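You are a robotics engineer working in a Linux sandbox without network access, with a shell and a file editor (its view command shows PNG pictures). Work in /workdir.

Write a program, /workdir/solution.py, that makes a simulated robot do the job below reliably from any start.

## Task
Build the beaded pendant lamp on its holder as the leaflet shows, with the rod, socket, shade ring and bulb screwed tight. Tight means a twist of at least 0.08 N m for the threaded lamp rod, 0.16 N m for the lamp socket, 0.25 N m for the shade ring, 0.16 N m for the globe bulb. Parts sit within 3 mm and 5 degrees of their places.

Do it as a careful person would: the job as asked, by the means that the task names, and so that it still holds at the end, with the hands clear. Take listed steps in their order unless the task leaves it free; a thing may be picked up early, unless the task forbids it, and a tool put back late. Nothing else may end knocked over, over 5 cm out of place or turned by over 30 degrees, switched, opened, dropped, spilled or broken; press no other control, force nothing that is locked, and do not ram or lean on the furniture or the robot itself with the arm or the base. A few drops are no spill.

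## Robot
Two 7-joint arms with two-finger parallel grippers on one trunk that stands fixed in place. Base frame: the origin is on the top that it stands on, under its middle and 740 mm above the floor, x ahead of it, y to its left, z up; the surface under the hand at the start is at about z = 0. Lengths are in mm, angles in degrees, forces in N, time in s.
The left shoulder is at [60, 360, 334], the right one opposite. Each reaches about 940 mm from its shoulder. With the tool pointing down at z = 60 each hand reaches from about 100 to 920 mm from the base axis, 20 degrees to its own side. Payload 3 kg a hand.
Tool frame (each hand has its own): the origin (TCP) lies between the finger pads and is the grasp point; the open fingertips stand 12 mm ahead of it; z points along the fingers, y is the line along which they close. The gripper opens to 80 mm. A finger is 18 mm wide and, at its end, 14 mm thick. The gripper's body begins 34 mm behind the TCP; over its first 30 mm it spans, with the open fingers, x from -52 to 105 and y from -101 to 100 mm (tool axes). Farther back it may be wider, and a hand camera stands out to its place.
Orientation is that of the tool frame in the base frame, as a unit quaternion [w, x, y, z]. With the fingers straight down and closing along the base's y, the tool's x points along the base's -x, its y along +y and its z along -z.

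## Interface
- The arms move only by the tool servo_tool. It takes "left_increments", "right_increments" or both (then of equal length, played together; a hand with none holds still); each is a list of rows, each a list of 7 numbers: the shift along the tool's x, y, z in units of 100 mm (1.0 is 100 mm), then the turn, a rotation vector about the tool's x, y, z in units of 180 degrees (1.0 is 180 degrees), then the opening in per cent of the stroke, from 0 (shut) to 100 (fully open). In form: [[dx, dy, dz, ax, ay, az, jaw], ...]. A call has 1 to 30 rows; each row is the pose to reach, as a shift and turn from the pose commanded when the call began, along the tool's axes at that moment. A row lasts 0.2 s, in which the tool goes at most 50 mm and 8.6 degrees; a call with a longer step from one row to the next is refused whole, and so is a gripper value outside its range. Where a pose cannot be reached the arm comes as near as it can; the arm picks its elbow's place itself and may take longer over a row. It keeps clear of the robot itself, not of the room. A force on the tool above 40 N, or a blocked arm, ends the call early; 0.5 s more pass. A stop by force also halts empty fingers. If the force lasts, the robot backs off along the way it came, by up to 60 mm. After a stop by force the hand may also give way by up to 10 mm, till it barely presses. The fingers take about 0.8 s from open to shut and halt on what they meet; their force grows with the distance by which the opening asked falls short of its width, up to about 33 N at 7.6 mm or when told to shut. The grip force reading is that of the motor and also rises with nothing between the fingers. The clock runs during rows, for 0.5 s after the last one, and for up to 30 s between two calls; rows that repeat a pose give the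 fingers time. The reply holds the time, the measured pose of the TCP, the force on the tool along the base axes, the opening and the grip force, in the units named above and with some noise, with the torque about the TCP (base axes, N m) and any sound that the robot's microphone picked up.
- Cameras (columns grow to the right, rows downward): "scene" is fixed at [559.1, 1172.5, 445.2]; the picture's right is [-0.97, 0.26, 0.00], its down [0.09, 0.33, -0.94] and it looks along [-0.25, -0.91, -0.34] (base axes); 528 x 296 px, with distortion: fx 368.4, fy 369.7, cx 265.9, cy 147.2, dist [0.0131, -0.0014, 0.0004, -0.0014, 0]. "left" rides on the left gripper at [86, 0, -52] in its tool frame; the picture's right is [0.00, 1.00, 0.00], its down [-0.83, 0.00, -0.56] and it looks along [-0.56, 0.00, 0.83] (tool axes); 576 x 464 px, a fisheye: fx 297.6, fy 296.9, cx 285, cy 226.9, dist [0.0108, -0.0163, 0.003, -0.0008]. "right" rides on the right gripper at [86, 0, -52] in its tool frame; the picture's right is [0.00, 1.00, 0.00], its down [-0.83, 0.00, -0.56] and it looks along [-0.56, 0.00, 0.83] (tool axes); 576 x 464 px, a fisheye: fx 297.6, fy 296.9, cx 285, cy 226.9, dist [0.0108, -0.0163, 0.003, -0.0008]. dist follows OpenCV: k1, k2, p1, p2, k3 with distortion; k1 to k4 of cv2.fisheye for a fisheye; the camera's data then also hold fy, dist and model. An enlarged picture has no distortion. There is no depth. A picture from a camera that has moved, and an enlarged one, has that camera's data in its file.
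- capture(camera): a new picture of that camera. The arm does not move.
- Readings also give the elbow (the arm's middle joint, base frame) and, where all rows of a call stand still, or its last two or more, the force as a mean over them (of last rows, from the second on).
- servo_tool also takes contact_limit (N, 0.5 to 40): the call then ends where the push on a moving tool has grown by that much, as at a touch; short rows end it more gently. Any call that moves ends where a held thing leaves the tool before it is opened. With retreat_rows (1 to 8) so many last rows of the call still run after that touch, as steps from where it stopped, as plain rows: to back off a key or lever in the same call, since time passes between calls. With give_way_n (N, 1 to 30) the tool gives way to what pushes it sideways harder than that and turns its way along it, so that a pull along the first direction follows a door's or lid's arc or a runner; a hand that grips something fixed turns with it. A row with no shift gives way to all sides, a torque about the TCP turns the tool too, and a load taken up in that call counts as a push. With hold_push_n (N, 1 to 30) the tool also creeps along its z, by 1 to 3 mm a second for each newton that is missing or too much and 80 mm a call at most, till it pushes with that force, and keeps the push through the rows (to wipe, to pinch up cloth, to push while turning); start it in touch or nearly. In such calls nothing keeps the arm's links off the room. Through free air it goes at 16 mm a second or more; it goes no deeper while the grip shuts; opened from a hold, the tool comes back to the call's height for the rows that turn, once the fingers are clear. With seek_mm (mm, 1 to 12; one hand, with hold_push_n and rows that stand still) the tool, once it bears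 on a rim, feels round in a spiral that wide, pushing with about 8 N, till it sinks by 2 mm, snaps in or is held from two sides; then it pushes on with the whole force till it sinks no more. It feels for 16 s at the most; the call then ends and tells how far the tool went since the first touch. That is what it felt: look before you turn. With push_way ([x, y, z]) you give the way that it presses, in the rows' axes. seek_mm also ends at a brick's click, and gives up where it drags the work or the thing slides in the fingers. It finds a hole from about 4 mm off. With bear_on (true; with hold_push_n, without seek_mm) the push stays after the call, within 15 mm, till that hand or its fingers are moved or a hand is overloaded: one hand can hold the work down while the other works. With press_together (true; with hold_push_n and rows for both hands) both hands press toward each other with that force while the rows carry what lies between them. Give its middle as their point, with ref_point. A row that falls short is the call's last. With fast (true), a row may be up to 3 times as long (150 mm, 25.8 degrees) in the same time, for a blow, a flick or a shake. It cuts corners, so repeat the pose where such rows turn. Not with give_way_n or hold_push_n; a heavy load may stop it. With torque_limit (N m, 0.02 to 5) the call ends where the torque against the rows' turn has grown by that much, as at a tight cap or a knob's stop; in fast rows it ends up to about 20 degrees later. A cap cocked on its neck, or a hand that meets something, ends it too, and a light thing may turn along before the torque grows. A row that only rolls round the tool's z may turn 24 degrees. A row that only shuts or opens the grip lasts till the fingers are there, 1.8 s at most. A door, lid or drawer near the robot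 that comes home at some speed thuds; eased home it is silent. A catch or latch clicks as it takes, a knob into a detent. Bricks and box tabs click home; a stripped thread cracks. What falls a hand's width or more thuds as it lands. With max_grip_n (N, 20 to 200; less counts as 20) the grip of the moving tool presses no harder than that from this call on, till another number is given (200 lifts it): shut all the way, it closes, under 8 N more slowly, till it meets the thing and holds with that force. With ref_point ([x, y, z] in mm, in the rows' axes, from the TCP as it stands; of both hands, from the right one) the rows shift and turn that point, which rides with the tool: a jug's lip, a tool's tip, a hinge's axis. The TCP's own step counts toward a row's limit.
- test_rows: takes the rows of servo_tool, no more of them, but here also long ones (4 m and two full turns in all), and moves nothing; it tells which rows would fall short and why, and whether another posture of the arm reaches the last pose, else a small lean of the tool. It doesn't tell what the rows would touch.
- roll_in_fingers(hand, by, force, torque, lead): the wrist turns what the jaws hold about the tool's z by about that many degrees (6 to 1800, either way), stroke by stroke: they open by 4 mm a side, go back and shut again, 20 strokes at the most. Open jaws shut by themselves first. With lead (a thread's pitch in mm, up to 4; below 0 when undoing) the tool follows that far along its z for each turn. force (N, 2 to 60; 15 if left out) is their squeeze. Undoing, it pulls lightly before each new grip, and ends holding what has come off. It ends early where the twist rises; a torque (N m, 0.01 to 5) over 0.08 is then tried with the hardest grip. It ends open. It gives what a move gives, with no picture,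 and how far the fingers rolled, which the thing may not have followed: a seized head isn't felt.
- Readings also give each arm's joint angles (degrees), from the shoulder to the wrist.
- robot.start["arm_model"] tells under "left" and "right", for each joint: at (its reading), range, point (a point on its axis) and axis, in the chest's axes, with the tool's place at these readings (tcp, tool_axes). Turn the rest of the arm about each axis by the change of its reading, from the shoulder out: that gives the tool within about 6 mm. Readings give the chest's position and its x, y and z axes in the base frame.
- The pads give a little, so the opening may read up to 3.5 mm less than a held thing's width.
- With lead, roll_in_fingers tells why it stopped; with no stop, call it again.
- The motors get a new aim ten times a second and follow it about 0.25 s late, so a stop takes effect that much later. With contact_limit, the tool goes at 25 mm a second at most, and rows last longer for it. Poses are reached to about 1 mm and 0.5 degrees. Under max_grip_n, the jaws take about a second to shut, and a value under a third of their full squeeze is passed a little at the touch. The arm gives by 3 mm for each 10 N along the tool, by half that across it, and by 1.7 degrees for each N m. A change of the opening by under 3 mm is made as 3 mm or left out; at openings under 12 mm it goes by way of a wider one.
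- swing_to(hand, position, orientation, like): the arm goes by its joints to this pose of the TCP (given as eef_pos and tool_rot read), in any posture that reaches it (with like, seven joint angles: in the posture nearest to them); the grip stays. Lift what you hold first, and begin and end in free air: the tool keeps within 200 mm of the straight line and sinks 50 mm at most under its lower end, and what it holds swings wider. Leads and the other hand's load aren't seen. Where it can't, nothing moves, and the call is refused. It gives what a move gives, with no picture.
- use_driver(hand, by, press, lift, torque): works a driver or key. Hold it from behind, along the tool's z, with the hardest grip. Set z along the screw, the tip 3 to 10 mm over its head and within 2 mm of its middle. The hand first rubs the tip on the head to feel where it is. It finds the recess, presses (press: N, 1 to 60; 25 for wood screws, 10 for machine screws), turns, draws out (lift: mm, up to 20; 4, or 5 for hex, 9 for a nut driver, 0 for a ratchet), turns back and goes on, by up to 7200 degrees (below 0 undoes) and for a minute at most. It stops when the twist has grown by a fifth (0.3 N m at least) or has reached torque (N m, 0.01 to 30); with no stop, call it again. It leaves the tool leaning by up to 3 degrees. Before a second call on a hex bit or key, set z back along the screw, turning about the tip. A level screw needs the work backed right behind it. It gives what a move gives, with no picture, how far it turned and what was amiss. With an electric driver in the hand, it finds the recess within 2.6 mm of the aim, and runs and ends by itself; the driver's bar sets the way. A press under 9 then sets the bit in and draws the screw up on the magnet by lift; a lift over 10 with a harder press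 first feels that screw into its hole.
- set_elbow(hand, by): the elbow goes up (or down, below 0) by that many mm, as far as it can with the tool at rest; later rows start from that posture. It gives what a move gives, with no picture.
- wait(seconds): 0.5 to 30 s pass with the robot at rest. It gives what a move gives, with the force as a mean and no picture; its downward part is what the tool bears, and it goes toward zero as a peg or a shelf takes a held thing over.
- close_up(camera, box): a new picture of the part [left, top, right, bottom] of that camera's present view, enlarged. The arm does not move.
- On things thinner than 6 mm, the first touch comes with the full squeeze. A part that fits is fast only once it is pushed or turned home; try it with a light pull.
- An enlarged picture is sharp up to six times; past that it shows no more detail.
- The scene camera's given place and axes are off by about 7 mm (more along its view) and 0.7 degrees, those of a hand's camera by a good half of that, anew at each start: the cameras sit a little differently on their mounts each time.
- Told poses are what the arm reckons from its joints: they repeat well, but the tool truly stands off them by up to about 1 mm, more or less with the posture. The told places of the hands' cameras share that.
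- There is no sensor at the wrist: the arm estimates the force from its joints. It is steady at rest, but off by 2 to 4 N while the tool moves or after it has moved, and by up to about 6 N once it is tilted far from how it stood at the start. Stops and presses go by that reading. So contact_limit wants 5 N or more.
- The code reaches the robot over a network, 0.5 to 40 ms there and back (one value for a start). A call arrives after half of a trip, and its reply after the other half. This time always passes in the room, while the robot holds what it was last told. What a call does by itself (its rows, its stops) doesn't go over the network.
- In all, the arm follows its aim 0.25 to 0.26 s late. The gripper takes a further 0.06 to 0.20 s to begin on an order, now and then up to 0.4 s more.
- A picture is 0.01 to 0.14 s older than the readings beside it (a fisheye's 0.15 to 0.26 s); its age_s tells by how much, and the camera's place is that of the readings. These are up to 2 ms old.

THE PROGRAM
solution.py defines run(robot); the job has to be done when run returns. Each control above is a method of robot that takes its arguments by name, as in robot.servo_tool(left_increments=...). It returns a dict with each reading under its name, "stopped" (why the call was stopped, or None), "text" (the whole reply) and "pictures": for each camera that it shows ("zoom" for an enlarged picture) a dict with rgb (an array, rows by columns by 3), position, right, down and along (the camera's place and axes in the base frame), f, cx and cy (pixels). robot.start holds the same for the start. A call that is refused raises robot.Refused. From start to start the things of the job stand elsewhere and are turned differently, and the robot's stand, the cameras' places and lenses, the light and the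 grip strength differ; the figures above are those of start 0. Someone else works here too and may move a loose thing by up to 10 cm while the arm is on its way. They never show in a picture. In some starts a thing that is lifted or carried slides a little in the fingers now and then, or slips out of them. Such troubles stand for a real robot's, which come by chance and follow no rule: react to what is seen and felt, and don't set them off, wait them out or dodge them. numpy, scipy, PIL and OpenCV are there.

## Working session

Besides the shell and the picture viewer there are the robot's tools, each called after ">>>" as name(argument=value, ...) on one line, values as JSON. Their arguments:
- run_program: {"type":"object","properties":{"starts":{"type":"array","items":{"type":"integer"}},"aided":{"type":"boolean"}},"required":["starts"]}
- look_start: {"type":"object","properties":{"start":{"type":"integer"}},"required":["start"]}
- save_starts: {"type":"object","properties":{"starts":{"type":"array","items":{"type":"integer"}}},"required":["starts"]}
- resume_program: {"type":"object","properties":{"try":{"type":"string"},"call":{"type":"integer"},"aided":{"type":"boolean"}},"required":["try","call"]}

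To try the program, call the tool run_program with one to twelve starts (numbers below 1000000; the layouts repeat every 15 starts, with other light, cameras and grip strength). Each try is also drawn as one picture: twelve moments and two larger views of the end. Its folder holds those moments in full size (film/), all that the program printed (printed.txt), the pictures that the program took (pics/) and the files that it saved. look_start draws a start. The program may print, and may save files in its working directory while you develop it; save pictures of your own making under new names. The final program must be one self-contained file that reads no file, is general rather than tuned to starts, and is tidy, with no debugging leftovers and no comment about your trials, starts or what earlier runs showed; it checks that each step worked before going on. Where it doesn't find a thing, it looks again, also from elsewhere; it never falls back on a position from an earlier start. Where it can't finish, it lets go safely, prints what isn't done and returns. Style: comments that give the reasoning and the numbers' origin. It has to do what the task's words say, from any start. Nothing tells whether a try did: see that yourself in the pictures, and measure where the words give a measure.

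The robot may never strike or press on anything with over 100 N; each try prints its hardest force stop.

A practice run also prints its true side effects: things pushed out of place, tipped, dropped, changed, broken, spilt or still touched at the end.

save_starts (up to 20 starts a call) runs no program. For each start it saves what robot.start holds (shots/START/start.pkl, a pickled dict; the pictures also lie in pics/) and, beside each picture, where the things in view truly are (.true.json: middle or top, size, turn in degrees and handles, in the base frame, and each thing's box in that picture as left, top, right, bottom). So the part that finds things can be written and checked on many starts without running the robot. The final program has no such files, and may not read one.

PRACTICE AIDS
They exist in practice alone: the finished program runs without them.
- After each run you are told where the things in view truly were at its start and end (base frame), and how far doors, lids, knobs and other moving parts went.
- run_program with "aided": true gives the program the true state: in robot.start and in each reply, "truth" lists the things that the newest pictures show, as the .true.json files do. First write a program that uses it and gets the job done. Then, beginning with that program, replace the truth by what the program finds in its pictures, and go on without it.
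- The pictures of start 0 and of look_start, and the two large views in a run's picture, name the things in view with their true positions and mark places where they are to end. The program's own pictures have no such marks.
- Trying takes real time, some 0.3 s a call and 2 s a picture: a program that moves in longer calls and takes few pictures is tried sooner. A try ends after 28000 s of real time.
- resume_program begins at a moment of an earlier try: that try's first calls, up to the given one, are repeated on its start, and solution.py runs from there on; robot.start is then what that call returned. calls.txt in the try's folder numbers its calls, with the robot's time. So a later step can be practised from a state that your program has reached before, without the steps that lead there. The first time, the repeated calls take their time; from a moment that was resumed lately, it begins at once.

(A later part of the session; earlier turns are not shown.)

```bash
cd /workdir && cat src/10_geometry.py src/20_arm.py
```

```text
from collections import Counter, namedtuple

import cv2
import numpy as np
from scipy import ndimage
from scipy.spatial.transform import Rotation

UP = np.array([0.0, 0.0, 1.0])
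DOWN = np.diag([-1.0, 1.0, -1.0])   # tool axes with the fingers down, closing along y


class Trouble(Exception):
    """A step did not work out; the message says what was seen or felt."""


# ---------------------------------------------------------------- geometry

def unit(v):
    return v / (np.linalg.norm(v, axis=-1, keepdims=True) + 1e-12)


def turn(axis, degrees):
    """Rotation matrix (or a stack of them) about a unit axis."""
    return Rotation.from_rotvec(np.multiply.outer(degrees, axis), degrees=True).as_matrix()


def turn_vector(matrix):
    return Rotation.from_matrix(matrix).as_rotvec(degrees=True)


def turn_onto(a, b):
    """The least rotation that takes the unit vector a to b."""
    return turn(unit(np.cross(a, b)), angle_between(a, b))


def angle_between(a, b):
    return np.degrees(np.arctan2(np.linalg.norm(np.cross(a, b), axis=-1), np.sum(a * b, -1)))


def pointing_down(yaw, pitch=0.0):
    """Tool axes with a level closing line; a positive pitch raises the camera's side."""
    return turn(UP, yaw) @ DOWN @ turn([0, 1, 0], pitch)


def at_height(point, z):
    return np.array([point[0], point[1], z], float)


def apart(a, b):
    """Distance seen from above."""
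    return np.hypot(a[0] - b[0], a[1] - b[1])


Pose = namedtuple("Pose", "foot axis")      # of a turned part: the middle of its lower end, and its axis


class Ball:
    """A ball (x, y, z, radius) to keep clear of."""

    def __init__(self, ball):
        self.centre, self.radius = ball[:3], ball[3]

    def distance(self, points):
        return np.linalg.norm(points - self.centre, axis=-1) - self.radius


class Slab:
    """Everything under a height: the table, or things on it that haven't been found yet."""

    def __init__(self, height):
        self.height = height

    def distance(self, points):
        return points[..., 2] - self.height


class Box:
    """A box to keep clear of; the columns of axes are its edges' directions."""

    def __init__(self, middle, axes, size):
        self.middle, self.axes, self.half = np.array(middle, float), axes, np.array(size) / 2

    def distance(self, points):
        out = np.abs((points - self.middle) @ self.axes) - self.half
        return np.linalg.norm(np.maximum(out, 0), axis=-1) + np.minimum(out.max(-1), 0)


# ---------------------------------------------------------------- arm model and planning

# The trunk as balls (x, y, z, radius), as the pictures show it: a round foot on the base axis,
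# a plate across it that ends in a flange behind, and a pole that leans back, whose upper end
# is given a wide berth.
TRUNK = np.array([[0, 0, 25, 56], [0, 0, 70, 46], [-84, 0, 106, 21]]
                 + [[x, y, 94, 14] for x in range(-96, 70, 18) for y in (-15, 15)]
                 + [[-84 + 24 * np.cos(a), 24 * np.sin(a), 102, 9] for a in np.radians(np.arange(0, 360, 30))]
                 + [[-15 - 0.19 * h, 0, 120 + h, 30] for h in range(0, 800, 40)]
                 + [[-180, 0, z, 110] for z in (1000, 1130)], float)

# How far the controller keeps a wrist from its own arm's foot, and all else apart (by test_rows).
WRIST_KEEP_OUT, KEEP_OUT = 38.0, 25.0
NO_BALLS = np.zeros((0, 4))


class Linkage:
    """Kinematics of one arm from robot.start["arm_model"], and its shape as balls."""

    def __init__(self, start, side):
        model = start["arm_model"][side]
        axes, origin = np.array(start["chest axes"], float).T, np.array(start["chest position"])
        self.at = np.array(model["at"], float)
        self.low, self.high = np.array(model["range"], float).T
        self.point = np.array(model["point"]) @ axes.T + origin
        self.axis = unit(np.array(model["axis"]) @ axes.T)
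        self.tcp = axes @ model["tcp"] + origin
        self.tool = Rotation.from_matrix(axes @ np.array(model["tool_axes"]).T).as_matrix()
        self.cross = np.array([np.cross(np.eye(3), a) for a in self.axis])
        self.link, self.centre, self.radius = map(np.array, zip(*self._shape()))
        # Links that can meet: hand and wrist with the lower links, the forearm's far
        # half with foot and shoulder, and the hand's body with the forearm.
        a, b = np.meshgrid(self.link, self.link, indexing="ij")
        from_wrist = np.linalg.norm(self.centre - self.point[5], axis=1)
        body = ((self.centre - self.tcp) @ self.tool[:, 2] > -100)[:, None]
        self.pairs = np.nonzero((a >= 6) & (b <= 2) | (a == 7) & (b == 5) & body
                                | (a == 5) & (b <= 1) & (from_wrist < 180)[:, None])

    def _shape(self):
        """(link, centre, radius) of balls that fill the links' outlines in the pictures."""
        shoulder, upper, elbow, wrist = self.point[[1, 2, 3, 5]]
        foot = at_height(shoulder, 0)
        u = unit(upper - shoulder)
        f = self.axis[4] * np.sign(self.axis[4] @ (wrist - elbow))
        mirror = np.sign(self.axis[0, 2])       # the left arm is the right one's mirror image
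        a2, a4, a6 = mirror * self.axis[[1, 3, 5]]

        def tool(x, y, z):
            return self.tcp + self.tool @ [x, y, z]

        return [
            (0, foot + [0, 0, 95], 66), (0, foot + [-70, 0, 70], 75), (0, foot + [10, 0, 25], 68),
            (0, foot + [-80, 50, 15], 55), (0, foot + [-80, -50, 15], 55), (0, shoulder - 170 * UP, 58),
            (1, shoulder - 75 * a2, 56), (1, shoulder - 30 * a2, 60),
            (1, shoulder - 60 * a2 - 60 * UP, 56), (1, shoulder - 120 * UP - 15 * a2, 60),
            (2, shoulder + 30 * a2, 60), (2, shoulder + 75 * a2, 56), (2, shoulder + 170 * u, 58),
            (2, shoulder + 60 * a2 + 60 * u, 56), (2, shoulder + 120 * u + 15 * a2, 60),
            (3, upper - 100 * u, 60), (3, (upper + elbow) / 2 - 45 * u + 30 * a4, 56),
            (3, elbow + 60 * a4, 54), (3, elbow + 20 * a4, 56),
            (4, elbow - 20 * a4, 56), (4, elbow - 60 * a4, 54), (4, wrist - 289 * f, 57),
            (4, (wrist + elbow) / 2 - 147 * f - 30 * a4, 56),
            (5, wrist - 230 * f, 57), (5, wrist - 180 * f + 45 * a6, 45),
            (5, wrist - 135 * f + 80 * a6, 32), (5, wrist - 95 * f + 90 * a6, 34),
            (5, wrist - 50 * f + 92 * a6, 38), (5, wrist + 82 * a6, 48), (5, wrist + 35 * a6, 52),
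            (6, wrist, 52), (6, (wrist + tool(0, 0, -207)) / 2, 54), (6, tool(0, 0, -243), 48),
            (6, tool(0, 0, -207), 50), (6, tool(0, 0, -170), 48),
            (7, tool(0, 0, -128), 47), (7, tool(0, -58, -124), 30), (7, tool(0, 58, -124), 30),
            (7, tool(86, 0, -55), 23), (7, tool(97, 0, -46), 9), (7, tool(62, 0, -85), 15),
            *[(7, tool(-42, y, z), 18) for y in (-10, 10) for z in (-47, -70)],
            *[(7, tool(0, y, -86), 32) for y in (-72, -36, 0, 36, 72)],
            *[(7, tool(0, y, -58), 25) for y in (-80, -48, -16, 16, 48, 80)]]

    def frames(self, q):
        """Rotation and shift of the eight links, for each row of joint angles."""
        angle = np.radians(q - self.at)[..., None, None]
        rot, shift = np.empty((len(q), 8, 3, 3)), np.zeros((len(q), 8, 3))
        rot[:, 0] = np.eye(3)
        for j, k in enumerate(self.cross):
            joint = np.eye(3) + np.sin(angle[:, j]) * k + (1 - np.cos(angle[:, j])) * (k @ k)
            rot[:, j + 1] = rot[:, j] @ joint
            shift[:, j + 1] = shift[:, j] + (rot[:, j] - rot[:, j + 1]) @ self.point[j]
        return rot, shift

    def pose(self, q):
        rot, shift = self.frames(np.atleast_2d(q))
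        return rot[:, 7] @ self.tcp + shift[:, 7], rot[:, 7] @ self.tool

    def balls(self, q, extra=NO_BALLS):
        """Centres and radii of the arm's balls, then of extra ones given in tool axes."""
        link = np.r_[self.link, np.full(len(extra), 7)]
        centre = np.r_[self.centre, self.tcp + extra[:, :3] @ self.tool.T]
        rot, shift = self.frames(np.atleast_2d(q))
        centres = np.einsum("nmab,mb->nma", rot[:, link], centre) + shift[:, link]
        return centres, np.r_[self.radius, extra[:, 3]]

    def solve(self, q, place, axes, steps=40):
        """Least joint motion from each row of q to the pose, which is also how servo_tool
        moves the arm. Gives the angles and whether they reach it."""
        q = np.array(np.atleast_2d(q), float)
        for step in range(steps + 1):
            rot, shift = self.frames(q)
            tcp = rot[:, 7] @ self.tcp + shift[:, 7]
            twist = Rotation.from_matrix(axes @ (rot[:, 7] @ self.tool).transpose(0, 2, 1)).as_rotvec()
            error = np.c_[(place - tcp) / 300, twist]       # 300 mm weigh as much as a radian
            worst = np.abs(error).max(1)
            if step == steps or worst.max() < 1e-4:
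                return q, worst < 2e-3
            axis = np.einsum("njab,jb->nja", rot[:, :7], self.axis)
            point = np.einsum("njab,jb->nja", rot[:, :7], self.point) + shift[:, :7]
            jac = np.concatenate([np.cross(axis, tcp[:, None] - point) / 300, axis], 2)
            square = jac.transpose(0, 2, 1) @ jac + 1e-3 * np.eye(6)
            change = np.degrees(jac @ np.linalg.solve(square, error[..., None]))[..., 0]
            change /= np.maximum(1, np.abs(change).max(1, keepdims=True) / 25)
            q = np.clip(q + change, self.low + 2, self.high - 2)

    def slack(self, q):
        """Degrees left to the nearest joint limit."""
        return np.minimum(q - self.low, self.high - q).min(-1)


def finger_balls(opening):
    """The fingers in tool axes: 18 x 14 mm at the ends, splayed outward farther back."""
    half = opening / 2
    return np.array([[x, s * (half + out), z, r] for s in (-1, 1) for x, out, z, r in
                     ((-3.5, 7, 6.5, 8), (3.5, 7, 6.5, 8), (0, 7, -1, 10), (0, 12, -12, 11), (0, 24, -26, 12))], float)


def gaps(centres, radius, balls):
    """For each posture and each of its balls, the gap to the nearest of other balls."""
    squares = (centres ** 2).sum(2)[..., None] + (balls[:, :3] ** 2).sum(1)
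    between = np.sqrt(np.maximum(squares - 2 * centres @ balls[:, :3].T, 0))
    return (between - balls[:, 3]).min(2) - radius


# A way to go straight from start to place. above and there are the joint angles at both;
# rolled are those to which the wrist may have to roll there; space is what it was planned in.
Approach = namedtuple("Approach", "cost start place axes above there rolled space")
ROLL = np.eye(7)[6]


class Space:
    """The room that one arm has among the things on the table, the trunk and the other arm.
    The work is what fingers and load may touch, though the rest of the arm may not. Balls and
    solids are a little larger than life; leeway takes that many mm off again."""

    def __init__(self, linkage, solids, other, opening, load, work=(), leeway=0.0):
        self.linkage, self.solids, self.other, self.work, self.leeway = linkage, solids, other, work, leeway
        self.extra = np.r_[finger_balls(opening), load]

    def clearances(self, q):
        """For each row of joint angles, the mm left between the arm and itself, to the other
        arm, from its links to the things about, and from fingers and load to them."""
        arm = self.linkage
        centres, radius = arm.balls(q, self.extra)
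        link = np.r_[arm.link, np.full(len(self.extra), 8)]         # 8: fingers and load
        shy = radius + np.select([link == 8, link == 6], [10, WRIST_KEEP_OUT], KEEP_OUT)
        a, b = arm.pairs
        own = np.linalg.norm(centres[:, a] - centres[:, b], axis=2) - radius[b]
        own = (own - np.where((link[a] > 5) & (link[b] <= 1), shy[a], radius[a])).min(1)
        a, b = link == 8, link <= 2
        tips = np.linalg.norm(centres[:, a, None] - centres[:, None, b], axis=3)
        own = np.minimum(own, (tips - shy[a, None] - radius[b]).min((1, 2)))
        other = gaps(centres, np.minimum(shy, radius + KEEP_OUT), self.other)[:, link > 0].min(1)
        # The balls fit the links more loosely than the hand, so these are given some mm more.
        grown = (radius + np.select([link == 8, link == 7], [0, 2], 10))[link > 0]
        centres, link = centres[:, link > 0], link[link > 0]
        things = gaps(centres, grown, TRUNK)
        for solid in self.solids:
            counts = link > (2 if isinstance(solid, Slab) else 0)       # the shoulder cannot rise out of a slab
            things = np.minimum(things, np.where(counts, solid.distance(centres) - grown, np.inf))
        tips = things[:, link == 8].min(1)
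        for solid in self.work:
            things = np.minimum(things, solid.distance(centres) - grown)
        links = np.minimum(things + self.leeway, centres[..., 2] - grown + 3)[:, link < 8].min(1)
        return np.c_[own, other, links, tips + self.leeway]

    def gap(self, q):
        return self.clearances(q).min(1)

    def is_free(self, a, b, need):
        """Whether the straight way in joint space keeps the clearance need(q)."""
        q = np.linspace(a, b, int(np.abs(b - a).max() / 2.5) + 2)
        return all((self.gap(part) >= need(part)).all() for part in (q[::5], q))

    def route(self, start, goal, rng, margin=20.0):
        """Postures to pass on the way from start to goal, or None. Two trees of free
        postures grow from the ends till they meet; then the corners are cut."""
        ends = np.array([start, goal])
        spare = np.minimum(self.gap(ends) - 1, margin)
        floor = min(self.linkage.pose(ends)[0][:, 2].min() - 15, 100)

        def need(q):
            # Near an end the arm may be as close to things as it is there.
            away = np.abs(q[:, None] - ends).max(2)
            wanted = np.minimum((spare + np.maximum(away - 8, 0) * 0.6).min(1), margin)
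            return np.where(self.linkage.pose(q)[0][:, 2] < floor, np.inf, wanted)

        if self.is_free(start, goal, need):
            return [goal]
        trees = [[(start, None)], [(goal, None)]]
        for attempt in range(900):
            mine, theirs = trees[attempt % 2], trees[1 - attempt % 2]
            aim = start + rng.uniform() * (goal - start) + rng.normal(0, 20 + attempt / 8, 7)
            aim = np.clip(aim, self.linkage.low + 4, self.linkage.high - 4)
            near = min(mine, key=lambda node: np.linalg.norm(node[0] - aim))
            aim = near[0] + (aim - near[0]) * min(1, rng.uniform(10, 50) / np.abs(aim - near[0]).max())
            if not self.is_free(near[0], aim, need):
                continue
            mine.append((aim, near))
            across = min(theirs, key=lambda node: np.linalg.norm(node[0] - aim))
            if self.is_free(aim, across[0], need):
                halves = [[], []]
                for half, node in zip(halves, (across, mine[-1]) if attempt % 2 else (mine[-1], across)):
                    while node:
                        half.append(node[0])
                        node = node[1]
                return self._shorten(halves[0][::-1] + halves[1], need)[1:]
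        return None

    def _shorten(self, way, need):
        short, i = [way[0]], 0
        while i < len(way) - 1:
            i = next(j for j in range(len(way) - 1, i, -1) if j == i + 1 or self.is_free(way[i], way[j], need))
            short.append(way[i])
        for share in (0.6, 0.4, 0.25):
            for i in range(1, len(short) - 1):
                pulled = short[i] + share * ((short[i - 1] + short[i + 1]) / 2 - short[i])
                if self.is_free(short[i - 1], pulled, need) and self.is_free(pulled, short[i + 1], need):
                    short[i] = pulled
        return short

    def approaches(self, places, axes, rise, now, rng, sweep=0.0, tries=1200):
        """Ways to come straight to one of the given poses, best first: from rise mm above, or from
        its own offset. With sweep the wrist must also be free to roll that many degrees either way."""
        arm = self.linkage
        if not len(axes):
            return []
        offsets = rise if np.ndim(rise) else np.tile(rise * UP, (len(axes), 1))
        index = rng.integers(len(axes), size=tries)
        seeds = rng.uniform(arm.low, arm.high, (tries, 7))
        seeds[::3] = np.clip(now + rng.normal(0, 1, seeds[::3].shape) * [15, 10, 15, 10, 15, 10, 70],
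                             arm.low, arm.high)

        def cost(q, clear, slack):
            """Room and distance from the joints' ends count most; then a short way there and
            a forearm that is not twisted, from which the other places are easy to reach."""
            travel = np.abs(q - now) @ [1, 1, 1, 1, 0.8, 0.8, 0.35]
            room = (120 / (np.maximum(clear, 0) + 4)).sum(1) + 150 / (np.maximum(slack, 0) + 2)
            return np.where((clear.min(1) > 0) & (slack >= 2), room + travel / 25 + (q[:, 4] / 50) ** 2, np.inf)

        for kept in (60, 200):      # the second round searches near the best of the first
            there, ok = arm.solve(seeds, places[index], axes[index], 25)
            if not ok.any():
                return []
            there, index = there[ok], index[ok]
            clear, slack = self.clearances(there), arm.slack(there)
            order = np.lexsort((-np.minimum(clear.min(1), slack - 2), cost(there, clear, slack)))[:kept]
            there, index, clear, slack = there[order], index[order], clear[order], slack[order]
            if kept == 60:
                seeds = np.repeat(there, 10, 0) + rng.normal(0, 10, (10 * len(there), 7))
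                index = (np.repeat(index, 10) + rng.integers(-2, 3, len(seeds))) % len(axes)
        for roll in np.linspace(-sweep, sweep, 9) if sweep else ():
            rolled = there + roll * ROLL
            clear, slack = np.minimum(clear, self.clearances(rolled)), np.minimum(slack, arm.slack(rolled))
        above = there
        for share in np.linspace(0, 1, int(np.ceil(np.linalg.norm(offsets[0]) / 15)) + 1)[1:]:
            above, ok = arm.solve(above, (places + share * offsets)[index], axes[index], 8)
            clear = np.minimum(clear, self.clearances(above))
            slack = np.minimum(slack, np.where(ok, arm.slack(above), 0))
        costs = cost(above, clear, slack)
        return [Approach(costs[i], places[k] + offsets[k], places[k], axes[k], above[i], there[i],
                         there[i] + np.outer([-1, 1], ROLL) * (90 if sweep else 0), self)
                for i, k in zip(np.argsort(costs), index[np.argsort(costs)]) if np.isfinite(costs[i])]
```

```bash
cd /workdir && cat src/30_hand.py src/35_parts.py
```

```text
# ---------------------------------------------------------------- moving one arm

# Rest postures: the upper arm near upright and the hand folded in or raised. The shoulder is
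# twice as wide as it is deep, so it is also tried twisted against the forearm's heading.
RESTS = np.array([[heading - twist, lean, twist, elbow, 0, wrist, -45]
                  for heading in range(-105, 76, 15) for twist in (-90, -45, 0, 45, 90) if heading - twist > -160
                  for lean, elbow, wrist in ((-25, 130, 75), (-20, 95, 90), (-15, 70, 90), (15, 70, 90))
                  if heading - twist < 160], float)


class Hand:
    """One arm with its gripper. The readings are shared and always the newest."""

    def __init__(self, robot, readings, side, rng):
        self.robot, self.readings, self.side, self.rng = robot, readings, side, rng
        self.linkage = Linkage(robot.start, side)
        self.base = at_height(self.linkage.point[1], 0)
        self.other = None           # the other hand
        self.load = NO_BALLS        # what it carries, as balls in tool axes
        self.opening = self.width
        self.leeway = 0.0           # see Space
        self.mount = np.zeros(6)    # how its camera truly sits, see View
        self.top_colour = None      # how the bare top looks to it
        self.take_stock()

    def read(self, name):
        return np.array(self.readings[f"{self.side}_{name}"], float)

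    @property
    def place(self):
        return self.read("eef_pos")

    @property
    def axes(self):
        return Rotation.from_quat(np.roll(self.read("tool_rot"), -1)).as_matrix()

    @property
    def joints(self):
        return self.read("joint angles")

    @property
    def width(self):
        return float(self.read("gripper_width"))

    def take_stock(self):
        """Rows count from the commanded pose; where that is unknown, the measured one stands in."""
        self.aim, self.aim_axes = self.place, self.axes

    def order(self, control, **arguments):
        """Use a control; gives the reason why it stopped early, or an empty text."""
        reply = getattr(self.robot, control)(**arguments)
        self.readings.update(reply)
        stopped = reply["stopped"] or ""
        if "left the tool" in stopped:
            self.take_stock()
            raise Trouble("it slipped out of the fingers")
        return stopped

    def rows(self, place, axes, step, twist):
        shift = self.aim_axes.T @ (place - self.aim)
        roll = turn_vector(self.aim_axes.T @ axes)
        count = int(np.ceil(max(1, np.linalg.norm(shift) / step, np.linalg.norm(roll) / twist)))
        return [[*(shift * share / 100).tolist(), *(roll * share / 180).tolist(), min(self.opening / 0.8, 100.0)]
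                for share in np.arange(1, count + 1) / count]

    def move(self, place=None, axes=None, opening=None, step=20.0, twist=8.0, dwell=0, **options):
        """Straight to a pose, in rows of so many mm and degrees; gives why it stopped early."""
        place = self.aim if place is None else np.array(place, float)
        axes = self.aim_axes if axes is None else axes
        if opening is not None:
            self.opening = float(min(opening, 80))
        rows = self.rows(place, axes, max(step, np.linalg.norm(place - self.aim) / 24), twist)
        stopped = self.order("servo_tool", **{f"{self.side}_increments": rows + rows[-1:] * dwell}, **options)
        if stopped or "hold_push_n" in options or np.linalg.norm(self.place - place) > 5:
            self.take_stock()
        else:
            self.aim, self.aim_axes = place, axes
        return stopped

    def settle(self, place, axes):
        """Go to a pose in free air and take out what the arm lags behind its aim; whether it is there."""
        for _ in range(3):
            self.move(place, axes)
            if np.linalg.norm(self.place - place) < 0.6 and np.abs(turn_vector(self.axes.T @ axes)).max() < 0.4:
                return True
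            self.take_stock()
        return np.linalg.norm(self.place - place) < 2

    def reaches(self, place, axes=None):
        """Whether the controller would let the tool go straight to that pose."""
        rows = self.rows(place, self.aim_axes if axes is None else axes, 10, 8)
        return "every row is in reach" in self.robot.test_rows(**{f"{self.side}_increments": rows})["text"]

    def swing(self, posture):
        """To a nearby posture by the joints; whether the controller took it."""
        place, axes = (value[0] for value in self.linkage.pose(posture))
        try:
            stopped = self.order("swing_to", hand=self.side, position=place.tolist(), like=posture.tolist(),
                                 orientation=np.roll(Rotation.from_matrix(axes).as_quat(), 1).tolist())
        except self.robot.Refused:
            return False
        self.aim, self.aim_axes = place, axes
        if stopped:
            self.take_stock()
            raise Trouble(f"the {self.side} arm was stopped on its way ({stopped})")
        return True

    def balls(self):
        centres, radius = self.linkage.balls(self.joints, np.r_[finger_balls(self.opening), self.load])
        return np.c_[centres[0], radius]

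    def stem(self):
        """The part of the arm that cannot make way for the other one."""
        foot = self.linkage.link == 0
        return np.r_[np.c_[self.linkage.centre[foot], self.linkage.radius[foot]],
                     [[*at_height(self.base, z), 62] for z in range(170, 360, 40)]]

    def space(self, solids):
        return Space(self.linkage, solids, self.other.balls(), self.opening, self.load)

    def approaches(self, places, axes, rise, solids, work=(), opening=None, load=NO_BALLS, sweep=0.0):
        """Ways down onto one of these poses, given that the other arm makes room."""
        space = Space(self.linkage, solids, self.other.stem(), opening or self.opening, load, work, self.leeway)
        return space.approaches(places, axes, rise, self.joints, self.rng, sweep)

    def come_to(self, approaches, solids):
        """Go to the start of the best approach that works out, and give that approach, or None."""
        for enough in (35, 70, 70, 70, 70, 70):
            if not approaches:
                break
            way = approaches[0]
            self.other.make_room([self.joints, way.above, way.there, *way.rolled], solids, enough)
            if (self.space([]).clearances(np.array([way.above, way.there]))[:, 1].min() > -5
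                    and self.travel(way.above, solids) and self.settle(way.start, way.axes) and self.reaches(way.place)):
                # The arm picks its elbow's place itself, some degrees off the plan.
                if way.space.clearances(self.linkage.solve(self.joints, way.place, way.axes)[0])[0, 2] > -3:
                    return way
            approaches = [other for other in approaches if np.abs(other.above - way.above).max() > 45
                          or angle_between(other.axes[:, 0], way.axes[:, 0]) > 15]
        return None

    def travel(self, posture, solids):
        """Round the solids to a posture, in legs short enough that swing_to keeps to the plan;
        whether it got there."""
        space = self.space(solids + [Slab(0)])
        for leg in (60, 30, 30, 30, 15, 15, 15, 15):
            start, way = self.joints, space.route(self.joints, posture, self.rng)
            if not way or all(self._follow(corner, leg) for corner in way):
                return bool(way)
            if leg < 30 and np.abs(self.joints - start).max() < 1:
                break
        return False

    def _follow(self, corner, leg):
        start = self.joints
        count = int((np.abs(corner - start) * [1, 1, 1, 1, 1, 1, 0.5]).max() / leg) + 1
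        for posture in np.linspace(start, corner, count + 1)[1:]:
            if not (self.swing(posture) or self.swing((self.joints + posture) / 2) and self.swing(posture)):
                # swing_to shuns tightly folded postures; plain rows take the arm out of them.
                step = (posture - self.joints) * min(1, 15 / np.abs(posture - self.joints).max())
                self.move(*(value[0] for value in self.linkage.pose(self.joints + step)), contact_limit=15)
                return False
        return True

    def make_room(self, postures, solids, enough):
        """Unless the other arm, in and between those postures, has enough room, rest where it has most."""
        centres, radius = self.other.linkage.balls(
            np.concatenate([np.linspace(a, b, 5) for a, b in zip(postures, postures[1:])]), self.other.load)
        moving = np.r_[self.other.linkage.link > 0, np.full(len(self.other.load), True)]
        busy = np.c_[centres[:, moving].reshape(-1, 3), np.tile(radius[moving], len(centres))]
        space = Space(self.linkage, [], busy, self.opening, self.load)
        if space.clearances(self.joints[None])[0, 1] > enough:
            return
        rests = RESTS[(self.space(solids).gap(RESTS) > 25) & (self.linkage.pose(RESTS)[0][:, 2] > 380)]
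        rests = np.r_[[self.joints], rests]
        score = np.minimum(space.clearances(rests)[:, 1], 70) - np.abs(rests - self.joints)[:, :4].sum(1) / 25
        score[0] += 4       # a small gain is not worth a move
        for best in np.argsort(-score)[:3]:
            if best == 0 or self.travel(rests[best], solids):
                return

    def _view(self, picture):
        return View(picture, self.mount, np.r_[TRUNK, self.balls(), self.other.balls()])

    def look(self):
        self.order("wait", seconds=0.5)     # a picture is up to 0.26 s older than its pose
        return self._view(self.robot.capture(camera=self.side)["pictures"][self.side])

    def enlarge(self, view, point, size):
        """A close-up of what lies within size mm of a point, if that shows more than the view."""
        half = max(40, size * view.scale(point))        # past that a close-up gets no sharper
        if half > 150:
            return view
        middle = np.clip(view.project(point), half, view.size - half)
        box = np.r_[middle - half, middle + half].astype(int).tolist()
        return self._view(self.robot.close_up(camera=self.side, box=box)["pictures"]["zoom"])

    def look_at(self, shape, pose, reach):
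        """A close-up that holds the shape, if that is within reach mm of the pose."""
        size = np.hypot(shape.radius, shape.height / 2) + reach + 4
        return self.enlarge(self.look(), shape.middle(pose), size)


# ---------------------------------------------------------------- the parts

class Lathe:
    """A turned shape, given by its half section: (radius, height) corners, anticlockwise."""

    ANGLES = np.linspace(0, 2 * np.pi, 73)
    CELL = 0.25

    def __init__(self, section):
        self.corners = corners = np.array(section, float)
        self.radius, self.height = corners.max(0)
        sides = np.roll(corners, -1, 0) - corners
        normals = unit(sides[:, ::-1] * [1, -1])
        before = np.roll(normals, 1, 0)
        sharp = np.sum(normals * before, 1) < 0.94          # bends of over 20 degrees show as rims
        self.rims = corners[sharp & (corners[:, 0] > 0)]
        first = np.where(sharp[:, None], normals, unit(normals + before))
        last = np.where(np.roll(sharp, -1)[:, None], normals, np.roll(first, -1, 0))
        counts = np.clip(np.linalg.norm(sides, axis=1) / 1.5, 2, 60).astype(int)
        self.skin = np.concatenate([np.linspace([*c, *a], [*(c + s), *b], n)       # r, z and their normal
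                                    for c, s, a, b, n in zip(corners, sides, first, last, counts)])
        filled = np.zeros(np.int32(corners.max(0)[::-1] / self.CELL) + 9, np.uint8)
        cv2.fillPoly(filled, [np.int32(corners / self.CELL + [0, 4])], 1)
        self.filled = cv2.erode(filled, np.ones((3, 3))) > 0

    def middle(self, pose):
        return pose.foot + pose.axis * self.height / 2

    def outline(self, pose, eye):
        """Points on the rims and the silhouette that are seen from eye, and the edges' directions."""
        foot, axis = pose
        ahead = unit(np.cross(np.cross(axis, eye - foot + 1e-6), axis))
        frame = np.c_[ahead, np.cross(axis, ahead), axis]
        out = np.c_[np.cos(self.ANGLES), np.sin(self.ANGLES), 0 * self.ANGLES] @ frame.T

        def spun(rz):
            return rz[:, 0, None, None] * out + rz[:, 1, None, None] * axis

        points, along = [foot + spun(self.rims).reshape(-1, 3)], [np.tile(np.cross(axis, out), (len(self.rims), 1))]
        probes = points[:]
        skin = np.dstack([foot + spun(self.skin[:, :2]), spun(self.skin[:, 2:])])
        facing = np.sum((eye - skin[..., :3]) * skin[..., 3:], 2)
        for a, b in ((np.s_[:-1], np.s_[1:]), (np.s_[:, :-1], np.s_[:, 1:])):
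            flips = (facing[a] * facing[b] < 0) & (np.abs(skin[a] - skin[b])[..., :3].max(2) > 1e-3)
            share = (facing[a][flips] / (facing[a] - facing[b])[flips])[:, None]
            edge, normal = np.hsplit(skin[a][flips] * (1 - share) + skin[b][flips] * share, 2)
            points.append(edge)
            along.append(unit(np.cross(normal, eye - edge)))
            probes.append(edge + 0.5 * normal)      # clear of the facets that the view grazes
        seen = ~self.hides(pose, np.concatenate(probes), eye, np.geomspace(0.8, 2.5 * self.radius, 60))
        return np.concatenate(points)[seen], np.concatenate(along)[seen]

    def hides(self, pose, points, eye, steps):
        """For each point, whether the way from it to the eye is in the body at one of the steps (mm)."""
        way = (points - pose.foot)[:, None] + unit(eye - points)[:, None] * steps[:, None]
        z = way @ pose.axis
        r = np.sqrt(np.maximum((way ** 2).sum(2) - z ** 2, 0))
        r = np.minimum(r / self.CELL, self.filled.shape[1] - 1)
        z = np.clip(z / self.CELL + 4, 0, self.filled.shape[0] - 1)
        return self.filled[z.astype(int), r.astype(int)].any(1)


class Among:
    """A shape as it looks among other things, which hide some of its outline."""

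    def __init__(self, shape, things):
        self.shape, self.things, self.height = shape, things, shape.height

    def outline(self, pose, eye):
        points, along = self.shape.outline(pose, eye)
        seen = np.ones(len(points), bool)
        for thing in self.things:
            seen &= ~thing.part.hides(thing.pose, points, eye, np.arange(2, 200, 1.5))
        return (points[seen], along[seen]) if seen.sum() > 20 else (points, along)


def bead(radius, height):
    """An ellipsoid (radius over the ribs) with flat ends and a chamfered bore."""
    end = np.arccos(11 / radius)
    belly = [(radius * np.cos(a), height / 2 * (1 + np.sin(a) / np.sin(end))) for a in np.linspace(-end, end, 13)]
    return [(5.7, 1), (6.7, 0), *belly, (6.7, height), (5.7, height - 1)]


class Nut:
    """The lower end of the rod, with its hexagon nut turned by yaw degrees."""

    SHAFT = Lathe([(0, 18), (5, 18), (5, 46), (0, 46)])
    SHAFT.rims = SHAFT.rims[:0]
    height = 30.0

    def __init__(self, yaw):
        self.corners = 8.5 * turn(UP, yaw + np.arange(0, 361, 60.0))[..., 0]

    def outline(self, pose, eye):
        tilt = turn_onto(UP, pose.axis)
        ahead = unit(at_height((eye - pose.foot) @ tilt, 0))
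        points, along = [], []
        for a, b in zip(self.corners, self.corners[1:]):
            for z in (13, 18) if (a + b) @ ahead > 5 else (18,):
                edge = np.linspace(a, b, 12)[1:-1]
                edge = edge[(edge @ ahead > 0) | (np.abs(edge @ np.cross(UP, ahead)) > 5.8)]     # not behind the rod
                points.append((edge + z * UP) @ tilt.T + pose.foot)
                along.append(np.tile(tilt @ unit(b - a), (len(edge), 1)))
        shaft = self.SHAFT.outline(pose, eye)
        return np.concatenate([*points, shaft[0]]), np.concatenate([*along, shaft[1]])


class Part(Lathe):
    """A kind of part. grip: where along its axis the pads take it; width: what the jaws read
    there; wall: distance of the gripped wall from its axis; stands: height of its foot where it is
    laid out; lies: the tilts at which it can rest when fallen; even: whether both ends are alike."""

    def __init__(self, name, section, grip, width, wall=0.0, stands=0.0, lies=(), even=False):
        super().__init__(section)
        self.name, self.grip, self.width, self.wall = name, grip, width, wall
        self.stands, self.lies, self.even = stands, lies, even

    def resting(self, place, axis, level):
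        """The pose with its middle over that place and its lowest point at that level."""
        lowest = (self.corners @ [-np.hypot(*axis[:2]), axis[2]]).min()
        return Pose(at_height(place - axis * self.height / 2, level - lowest), axis)

    def balls(self, pose):
        """Balls that wrap it."""
        size = max(min(self.radius, self.height / 2), 10)
        ring = (self.radius - size) * turn(UP, np.arange(0, 360, 30.0))[..., 0] if self.radius > size + 4 else [0 * UP]
        heights = np.linspace(min(size, self.height / 2), max(self.height - size, self.height / 2), int(self.height / size))
        centres = np.array([out + z * UP for out in ring for z in set(heights)])
        return np.c_[centres @ turn_onto(UP, pose.axis).T + pose.foot, np.full(len(centres), size * 1.25)]


# The sections were measured in calibrated close-ups; they are good to about 0.2 mm.
ROD = Part("rod", [(0, 0), (4, 0), (5, 1), (5, 13), (8, 13), (8, 18), (5, 18), (5, 193), (4, 194), (0, 194)],
           grip=181, width=9.6, stands=14, lies=[91])
CANOPY = Part("canopy", [(5.6, 27), (57, 8), (57, 0), (60, 0), (60, 11), (14, 28.5), (14, 38.9), (13, 40),
                         (6.6, 40), (5.6, 39)], grip=41.5, width=27, lies=[148])
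COLLAR = Part("collar", [(5.6, 1), (6.6, 0), (10.5, 0), (12, 1.5), (12, 10.5), (10.5, 12), (6.6, 12), (5.6, 11)],
              grip=6, width=23, lies=[90], even=True)
LARGE = Part("large bead", bead(25.8, 42), grip=22, width=50, lies=[40, 65, 90], even=True)
MEDIUM = Part("medium bead", bead(21.5, 35), grip=18.5, width=41, lies=[40, 65, 90], even=True)
SMALL = Part("small bead", bead(17, 28), grip=15, width=32.5, lies=[40, 65, 90], even=True)
CUP = Part("socket cup", [(5.6, 0), (22.5, 0), (23.5, 1), (23.5, 13.5), (23, 14), (21, 14), (20, 13), (20, 3.7),
                          (5.6, 3.7)], grip=7, width=46, lies=[90, 180])
SOCKET = Part("socket", [(5, 0), (18.8, 0), (18.8, 13), (23, 13), (23, 15), (18.8, 15), (18.8, 46.5), (17.3, 48),
                         (14.6, 48), (13.4, 46.8), (13.4, 26), (5, 26)], grip=40, width=37, lies=[97.5, 180])
SHADE = Part("shade", [(19.4, 0), (70, 0), (70, 40), (67, 40), (66.5, 3.5), (19.4, 3.5)],
             grip=31, width=2.5, wall=68.5, lies=[180])
RING = Part("shade ring", [(19.4, 0), (25.3, 0), (26, 1), (26, 12), (25.3, 13), (20.4, 13), (19.4, 11.8)],
            grip=6.5, width=51, lies=[90], even=True)
BULB = Part("bulb", [(0, 0), (9.5, 0), (12.3, 3), (12.3, 21), (14.7, 21),
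                     *[(24 * np.cos(a), 52.5 + 24 * np.sin(a)) for a in np.radians(np.linspace(-42, 90, 12))]],
            grip=53, width=46, stands=6, lies=[77])

BUSH = Lathe([(5.2, 21), (10, 21), (10, 33.8), (9.2, 34.8), (6.1, 34.9), (5.2, 33.7)])
TIP = Lathe([(0, 174), (5, 174), (5, 193), (4, 194), (0, 194)])         # the rod's upper end
TIP.rims = TIP.rims[1:]

# The leaflet's steps. seat: height of the part's foot on the lamp; lead: its thread's pitch;
# thread: how far it screws in; torque: what the wrist tightens it with, which is 1.6 to 1.9 times
# what the task asks, as the arm only estimates it.
Step = namedtuple("Step", "part seat lead thread torque", defaults=(0, 0, 0))
STEPS = [Step(ROD, 22, 1.0, 6, 0.14), Step(CANOPY, 18), Step(COLLAR, 58), Step(LARGE, 70), Step(COLLAR, 112),
         Step(MEDIUM, 124), Step(COLLAR, 159), Step(SMALL, 171), Step(CUP, 199), Step(SOCKET, 204, 1.0, 4, 0.3),
         Step(SHADE, 219), Step(RING, 222, 2.0, 6, 0.4), Step(BULB, 230, 3.6, 9, 0.3)]
```

```bash
cd /workdir && cat src/40_view.py src/45_holder.py src/46_fixtures.py
```

```text
# ---------------------------------------------------------------- pictures

class View:
    """A picture with its camera. The mount (shift in mm and turn in degrees, in the camera's
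    own axes) says how the camera truly sits compared with its told pose."""

    def __init__(self, picture, mount, robot_balls=NO_BALLS):
        self.rgb, self.robot_balls = picture["rgb"], robot_balls
        self.size = np.array(self.rgb.shape[1::-1])
        self.centre = np.array([picture["cx"], picture["cy"]])
        self.focal = np.array([picture["f"], picture.get("fy", picture["f"])])
        self.fisheye = picture["dist"] if picture.get("model") == "fisheye" else None
        self.told_place = np.array(picture["position"], float)
        self.told_axes = Rotation.from_matrix(np.c_[picture["right"], picture["down"], picture["along"]]).as_matrix()
        self._edges, self._free = {}, None
        self.remount(mount)

    def remount(self, mount):
        self.place = self.told_place + self.told_axes @ mount[:3]
        self.axes = self.told_axes @ Rotation.from_rotvec(mount[3:], degrees=True).as_matrix()
        return self

    def _bend(self, angle):
        return angle * np.polyval([*self.fisheye[::-1], 1], angle ** 2)

    def project(self, points):
        local = (points - self.place) @ self.axes
        if self.fisheye is None:
            return self.centre + self.focal * local[..., :2] / np.maximum(local[..., 2:], 1e-3)
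        off = np.linalg.norm(local[..., :2], axis=-1, keepdims=True) + 1e-9
        angle = np.minimum(np.arctan2(off, local[..., 2:]), 1.6)
        return self.centre + self.focal * local[..., :2] / off * self._bend(angle)

    def rays(self, pixels):
        flat = (pixels - self.centre) / self.focal
        off = np.linalg.norm(flat, axis=-1, keepdims=True) + 1e-9
        table = np.linspace(0, 1.6, 200)
        angle = np.arctan(off) if self.fisheye is None else np.interp(off, self._bend(table), table)
        return np.concatenate([flat / off * np.sin(angle), np.cos(angle)], -1) @ self.axes.T

    def on_level(self, pixels, z):
        """Where the pixels' rays meet the height z; rays that never do end far away."""
        rays = self.rays(pixels)
        return self.place + rays * (self.place[2] - z) / np.maximum(-rays[..., 2:], 1e-3)

    def shows(self, pixels, border=0):
        return ((pixels >= border) & (pixels <= self.size - 1 - border)).all(-1)

    def scale(self, point):
        """Pixels for each mm at that point."""
        return np.abs(self.project(point + self.axes[:, 0] / 2) - self.project(point - self.axes[:, 0] / 2))[0]

    def unhidden(self, points):
        """Whether points lie in the picture, and not behind the robot."""
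        if self._free is None:
            rays = self.rays(np.dstack(np.meshgrid(*(np.arange(2.0, n, 4) for n in self.size))))
            towards = self.robot_balls[:, :3] - self.place
            grazing = (towards ** 2).sum(1) - (1.3 * self.robot_balls[:, 3]) ** 2      # balls miss the corners
            ahead = grazing > 25 ** 2                           # not the camera's own housing
            self._free = (rays @ towards[ahead].T < np.sqrt(grazing[ahead])).all(2)
            self._free &= rays @ self.axes[:, 2] > 0.45         # the fisheye's corners are black
        pixels = self.project(points)
        cells = np.clip(pixels // 4, 0, np.array(self._free.shape[::-1]) - 1).astype(int)
        return self.shows(pixels, 2) & self._free[cells[..., 1], cells[..., 0]]

    def colours(self):
        """Logarithms of red over green, of blue over green and of the brightness."""
        red, green, blue = cv2.split(np.log(cv2.GaussianBlur(self.rgb.astype(np.float32), (0, 0), 1.2) + 8))
        return np.dstack([red - green, blue - green, (red + green + blue) / 3])

    def edges(self, blur):
        """The picture's structure tensor at that blur in pixels: two channels for the edges'
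        doubled direction and one for their strength. Logarithms make it alike in any light."""
        blur = round(1.25 ** round(np.log(max(blur, 1)) / np.log(1.25)), 2)
        if blur not in self._edges:
            smooth = cv2.GaussianBlur(np.log(self.rgb.astype(np.float32) + 12), (0, 0), blur)
            x, y = (cv2.Sobel(smooth, -1, *order, scale=blur / 8) for order in ((1, 0), (0, 1)))
            mix = np.ones((1, 3)) / 3
            self._edges[blur] = cv2.merge([cv2.transform(c, mix) for c in (x * x - y * y, 2 * x * y, x * x + y * y)])
        return self._edges[blur]

    def trace(self, points, along):
        """An outline in the picture: the indices of the points kept, their pixels and normals."""
        pixels = self.project(points)
        normals = unit(self.project(points + 0.1 * along) - pixels)[:, ::-1] * [1, -1]
        spacing = np.clip(np.ptp(points, axis=0).max() / 25, 0.7, 1.4) * self.scale(points.mean(0))
        cells = np.round(pixels / max(spacing, 2)) @ [1, 9999]
        kept = np.unique(cells, return_index=True)[1]           # where points crowd, one stands for all
        return kept, pixels[kept], normals[kept]


def sample(image, pixels):
    """An image's values at a row or a grid of pixels."""
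    values = cv2.remap(image, np.float32(pixels if pixels.ndim == 3 else pixels[None]), None, cv2.INTER_LINEAR)
    return values if pixels.ndim == 3 else values[0]


FAINT = 0.02 ** 2       # edge strength that counts half: a step of about 5 % in brightness


def doubled(normals):
    return np.c_[normals[:, 0] ** 2 - normals[:, 1] ** 2, 2 * normals[:, 0] * normals[:, 1]]


def agreement(view, outline, blur):
    """How well the picture's edges follow an outline: near 1 on true edges, 0 by chance.
    Edges that all run one way, such as the table's, make no more than 0.35."""
    _, pixels, normals = view.trace(*outline)
    edges = sample(view.edges(blur * view.scale(outline[0].mean(0))), pixels)
    agree = np.sum(edges[:, :2] * doubled(normals), 1) / (edges[:, 2] + FAINT)
    facing = (normals @ turn(UP, np.arange(0, 180, 15.0))[:, :2, 0].T) ** 2
    return min(agree.mean(), (agree @ facing / facing.sum(0)).min() + 0.35)


def slide(view, outline, reach, blur):
    """Shift an outline over the picture by up to reach mm. Gives the best agreement, and the
    ray on which the outline's middle then lies."""
    middle = outline[0].mean(0)
    scale = view.scale(middle)
    step = max(1, int(blur * scale))
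    edges = view.edges(blur * scale)[::step, ::step]
    field = edges[..., :2] / (edges[..., 2:] + FAINT)
    _, pixels, normals = view.trace(*outline)
    span = int(reach * scale / step) + 1
    cells = np.round(pixels / step).astype(int) + span
    field = np.pad(field, ((2 * span,) * 2, (2 * span,) * 2, (0, 0)))
    total = np.zeros((2 * span + 1, 2 * span + 1, 2), np.float32)
    for (x, y), weight in zip(cells, doubled(normals).astype(np.float32)):
        if 0 <= x < field.shape[1] - 2 * span and 0 <= y < field.shape[0] - 2 * span:
            total += field[y:y + 2 * span + 1, x:x + 2 * span + 1] * weight
    total = total.sum(2) / len(cells)
    best = np.array(np.unravel_index(total.argmax(), total.shape)[::-1])
    return total.max(), view.rays(view.project(middle) + (best - span) * step)


def pair_up(view, outline, reach):
    """For an outline's points, the nearest edges within reach mm. Gives a function that tells,
    for those points in a new place, how many mm they miss these edges by, weighted."""
    scale = view.scale(outline[0].mean(0))
    kept, pixels, normals = view.trace(*outline)
    offsets = np.linspace(-1, 1, 17) * max(reach * scale, 2.5)
    edges = sample(view.edges(reach * scale / 4), pixels[:, None] + offsets[:, None] * normals[:, None])
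    across = np.maximum(np.sum(edges[..., :2] * doubled(normals)[:, None], 2), 0)
    strength = np.sqrt(across)
    left, mid, right = strength[:, :-2], strength[:, 1:-1], strength[:, 2:]
    merit = (mid > left) * (mid >= right) * np.sqrt(mid) * np.exp(-np.linspace(-1, 1, 15) ** 2)
    pick = np.arange(len(kept)), merit.argmax(1)
    finer = (left - right)[pick] / np.minimum(2 * (left - 2 * mid + right)[pick], -1e-9)
    found = pixels + normals * (offsets[1:-1][pick[1]] + np.clip(finer, -1, 1) * (offsets[1] - offsets[0]))[:, None]
    weight = (merit[pick] > 0) * (across / (edges[..., 2] + FAINT))[:, 1:-1][pick]
    return lambda points: weight * np.sum((view.project(points[kept]) - found) * normals, 1) / scale


def solve(misses, start, spread, tolerance):
    """Robust Gauss-Newton steps on misses(x), with x kept near 0 by its spread. Misses beyond
    the tolerance fade out; as neighbours err alike, all of them weigh as much as 30 would."""
    x = np.array(start, float)
    miss = misses(x)
    slope = np.array([misses(x + 0.05 * row) - miss for row in np.eye(len(x))]).T / 0.05
    change = np.zeros(len(x))
    for _ in range(8):
        weight = 30 / len(miss) / 0.15 ** 2 / (1 + ((miss + slope @ change) / tolerance) ** 2) ** 2
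        firm = np.diag(np.array(spread, float) ** -2)
        change = -np.linalg.solve(slope.T * weight @ slope + firm, slope.T * weight @ miss + firm @ x)
    return x + change


def fit(views, shape, pose, spread):
    """Lay a shape's outline on the pictures' edges. The spread says how far it may be from
    the given pose: sideways and in height (mm), and in tilt (degrees)."""
    middle = pose.foot + pose.axis * shape.height / 2
    across = np.linalg.svd(pose.axis[None])[2][1:]

    def moved(x):
        rotation = Rotation.from_rotvec(x[3:] @ across, degrees=True).as_matrix()
        return rotation, middle + x[:3] - rotation @ middle

    x, found = np.zeros(5), pose
    for reach in (3.0, 2.0, 1.2, 0.8, 0.6):
        rotation, shift = moved(x)
        outlines = [shape.outline(found, view.place) for view in views]
        pairs = [(pair_up(view, outline, reach), (outline[0] - shift) @ rotation) for view, outline in zip(views, outlines)]

        def misses(x):
            rotation, shift = moved(x)
            return np.concatenate([miss(points @ rotation.T + shift) for miss, points in pairs])

        x = solve(misses, x, np.array(spread)[[0, 0, 1, 2, 2]], reach / 2)
        rotation, shift = moved(x)
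        found = Pose(rotation @ pose.foot + shift, rotation @ pose.axis)
    return found


def shifted(view, shape, pose, reach, spread):
    """Slide a shape's outline to where it fits the picture best: (agreement, pose). The picture
    gives a ray; the place on it is the likeliest by the spread."""
    outline = shape.outline(pose, view.place)
    score, ray = slide(view, outline, reach, min(0.5 + reach / 20, 1.3))
    start, firm = view.place - outline[0].mean(0), np.array(spread, float)[[0, 0, 1]] ** -2
    return score, Pose(pose.foot + start - ray * (firm * start @ ray) / (firm * ray @ ray), pose.axis)


def sight(view, shape, pose, reach, spread):
    """Find a shape within reach mm of a pose: (agreement, pose)."""
    pose = fit([view], shape, shifted(view, shape, pose, reach, spread)[1], spread)
    return agreement(view, shape.outline(pose, view.place), 0.35), pose


# ---------------------------------------------------------------- the holder as a gauge for the cameras

def holder_outline(eye):
    """Board, strap, screw heads and bush, in the holder's own axes (x along the strap)."""
    points, along = ([part] for part in BUSH.outline(Pose(np.zeros(3), UP), eye))
    for corner in ([80, 80, 18], [48, 11, 21]):
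        corners = np.array([[1, 1, 1], [-1, 1, 1], [-1, -1, 1], [1, -1, 1]]) * corner
        for a, b in zip(corners, np.roll(corners, 1, 0)):
            points.append(np.linspace(a, b, int(np.abs(b - a).max() / 4))[1:-1])
            along.append(np.tile(unit(b - a), (len(points[-1]), 1)))
    out = turn(UP, np.arange(0, 360, 20.0))[..., 0]
    for screw in [(x, y, 18.5) for x in (-68, 68) for y in (-68, 68)] + [(-36, 0, 21.5), (36, 0, 21.5)]:
        points.append(screw + 3.6 * out)
        along.append(np.cross(UP, out))
    return np.concatenate(points), np.concatenate(along)


def calibrate(views, place, yaw):
    """Find how a camera sits, and the holder's place and yaw, so that all its views of the holder
    agree: (agreement, place, yaw, mount). The views are left with that mount."""
    def unpack(x):
        for view in views:
            view.remount(x[4:])
        return turn(UP, yaw + x[3]), place + x[:3]

    x = np.zeros(10)
    spread = [10, 10, 0.3, 5, 3, 3, 7, 0.4, 0.4, 0.4]       # the last six: the camera's stated errors
    for reach in (12, 10, 8, 6, 4, 2.5, 1.5, 1, 1):
        axes, origin = unpack(x)
        own = [holder_outline((view.place - origin) @ axes) for view in views]
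        outlines = [(points @ axes.T + origin, along @ axes.T) for points, along in own]
        pairs = [pair_up(view, outline, reach) for view, outline in zip(views, outlines)]

        def misses(x):
            axes, origin = unpack(x)
            return np.concatenate([miss(points @ axes.T + origin) for miss, (points, _) in zip(pairs, own)])

        x = solve(misses, x, spread, reach / 2)
    origin = unpack(x)[1]
    score = np.median([agreement(view, outline, 0.5) for view, outline in zip(views, outlines)])
    return score, at_height(origin, 0), yaw + x[3], x[4:]


# ---------------------------------------------------------------- the table seen from above

CELL = 5.0
PLAN = np.stack(np.meshgrid(np.arange(-400, 1000, CELL), np.arange(-900, 900, CELL), 0.0, indexing="ij"), -1)[:, :, 0]


def ramp(values, low, high):
    return np.clip((values - low) / (high - low), 0, 1)


def top_colour(views):
    """The colour of the bare top: the commonest one between the robot's feet."""
    near = PLAN[(np.abs(PLAN[..., 0] - 90) < 140) & (np.abs(PLAN[..., 1]) < 300)][::5]
    colours = np.concatenate([sample(view.colours(), view.project(near))[view.unhidden(near)] for view in views])
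    alike = np.linalg.norm(colours[::10, None, :2] - colours[:, :2], axis=2) < 0.04
    return np.median(colours[alike[alike.sum(1).argmax()]], 0)


def materials(view, top):
    """For each pixel, how much it looks like the bare top, like wood and like paper.
    Shadows shift the top's colour by up to 0.08 and darken it by 0.5; things differ by more."""
    change = view.colours() - top
    bare = 1 - ramp(np.linalg.norm(change / [0.09, 0.09, 0.7], axis=2), 0.8, 1.2)
    wood = ramp(change[..., 0] - change[..., 1], 0.28, 0.42)
    paper = (1 - bare) * (1 - wood) * ramp(change[..., 2], 0.1, 0.45)
    return np.float32(np.dstack([bare, wood, paper]))


def mean_materials(looks, points):
    """The materials at points, as a mean over the views that show them (0 where none does).
    looks holds views with their materials."""
    seen = [view.unhidden(points)[..., None] for view, _ in looks]
    total = sum(sample(image, view.project(points)) * ok for (view, image), ok in zip(looks, seen))
    return np.float32(total / np.maximum(sum(seen), 1))


def patch(xs, ys, z, weights):
    """Marks on a level grid: x, y, z and shares of the weights for (bare, wood, paper)."""
    return [(x, y, z, *np.array(weights) / (len(xs) * len(ys))) for x in xs for y in ys]


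def frame(half, z, weights):
    """Marks along the sides of a square."""
    side = np.linspace(-half, half, 7)
    return patch(side, [-half, half], z, weights) + patch([-half, half], side, z, weights)


# The holder is a board 160 mm square, with a steel strap along its x.
HOLDER_MARKS = (frame(73, 18, (0, 0.25, 0)) + frame(94, 18, (0.25, -0.5, 0))
                + patch([-40, -25, 25, 40], [0], 18, (0, -0.1, 0)) + patch([0], [-40, -25, 25, 40], 18, (0, 0.1, 0)))
# The leaflet is a sheet of 420 x 297 mm that leans back on a prop; its origin is its foot edge.
LEAN = 27.0
LEAFLET_MARKS = (patch([8], np.linspace(-195, 195, 11), 15, (0, 0, 0.25))
                 + patch([-8], np.linspace(-195, 195, 11), 0, (0.25, 0, 0))
                 + [mark for z in (40, 120, 200, 250) for x in [z * np.tan(np.radians(LEAN))]
                    for mark in patch([x], [-200, -100, 0, 100, 200], z, (0, 0, 0.125))
                    + patch([x], [-222, 222], z, (0, 0, -0.1))])


def best_place(looks, marks, yaws):
    """Where on the top, and how turned, a thing's marks fit best: (score, place, yaw)."""
    marks = np.array(marks)
    levels = {z: np.pad(mean_materials(looks, PLAN + z * UP), ((60, 60), (60, 60), (0, 0))) for z in set(marks[:, 2])}
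    layers = [levels[mark[2]] @ np.float32(mark[3:]) for mark in marks]
    best = (-np.inf, None, None)
    for yaw in yaws:
        cells = np.round(marks[:, :3] @ turn(UP, yaw).T / CELL).astype(int) + 60
        score = sum(layer[x:x + PLAN.shape[0], y:y + PLAN.shape[1]] for layer, (x, y, _) in zip(layers, cells))
        if score.max() > best[0]:
            best = (score.max(), PLAN.reshape(-1, 3)[score.argmax()], yaw)
    return best


def table_top(looks):
    """Which cells lie on the table: those within the hull of its larger bare stretches."""
    bare = ndimage.binary_opening(mean_materials(looks, PLAN)[..., 0] > 0.4, iterations=3)
    labels = ndimage.label(bare)[0]
    sizes = np.bincount(labels[bare])
    hull = cv2.convexHull(cv2.findNonZero(np.uint8(bare & (sizes[labels] > sizes.max() / 20))))
    return cv2.fillConvexPoly(np.zeros(bare.shape, np.uint8), hull, 1) > 0
```

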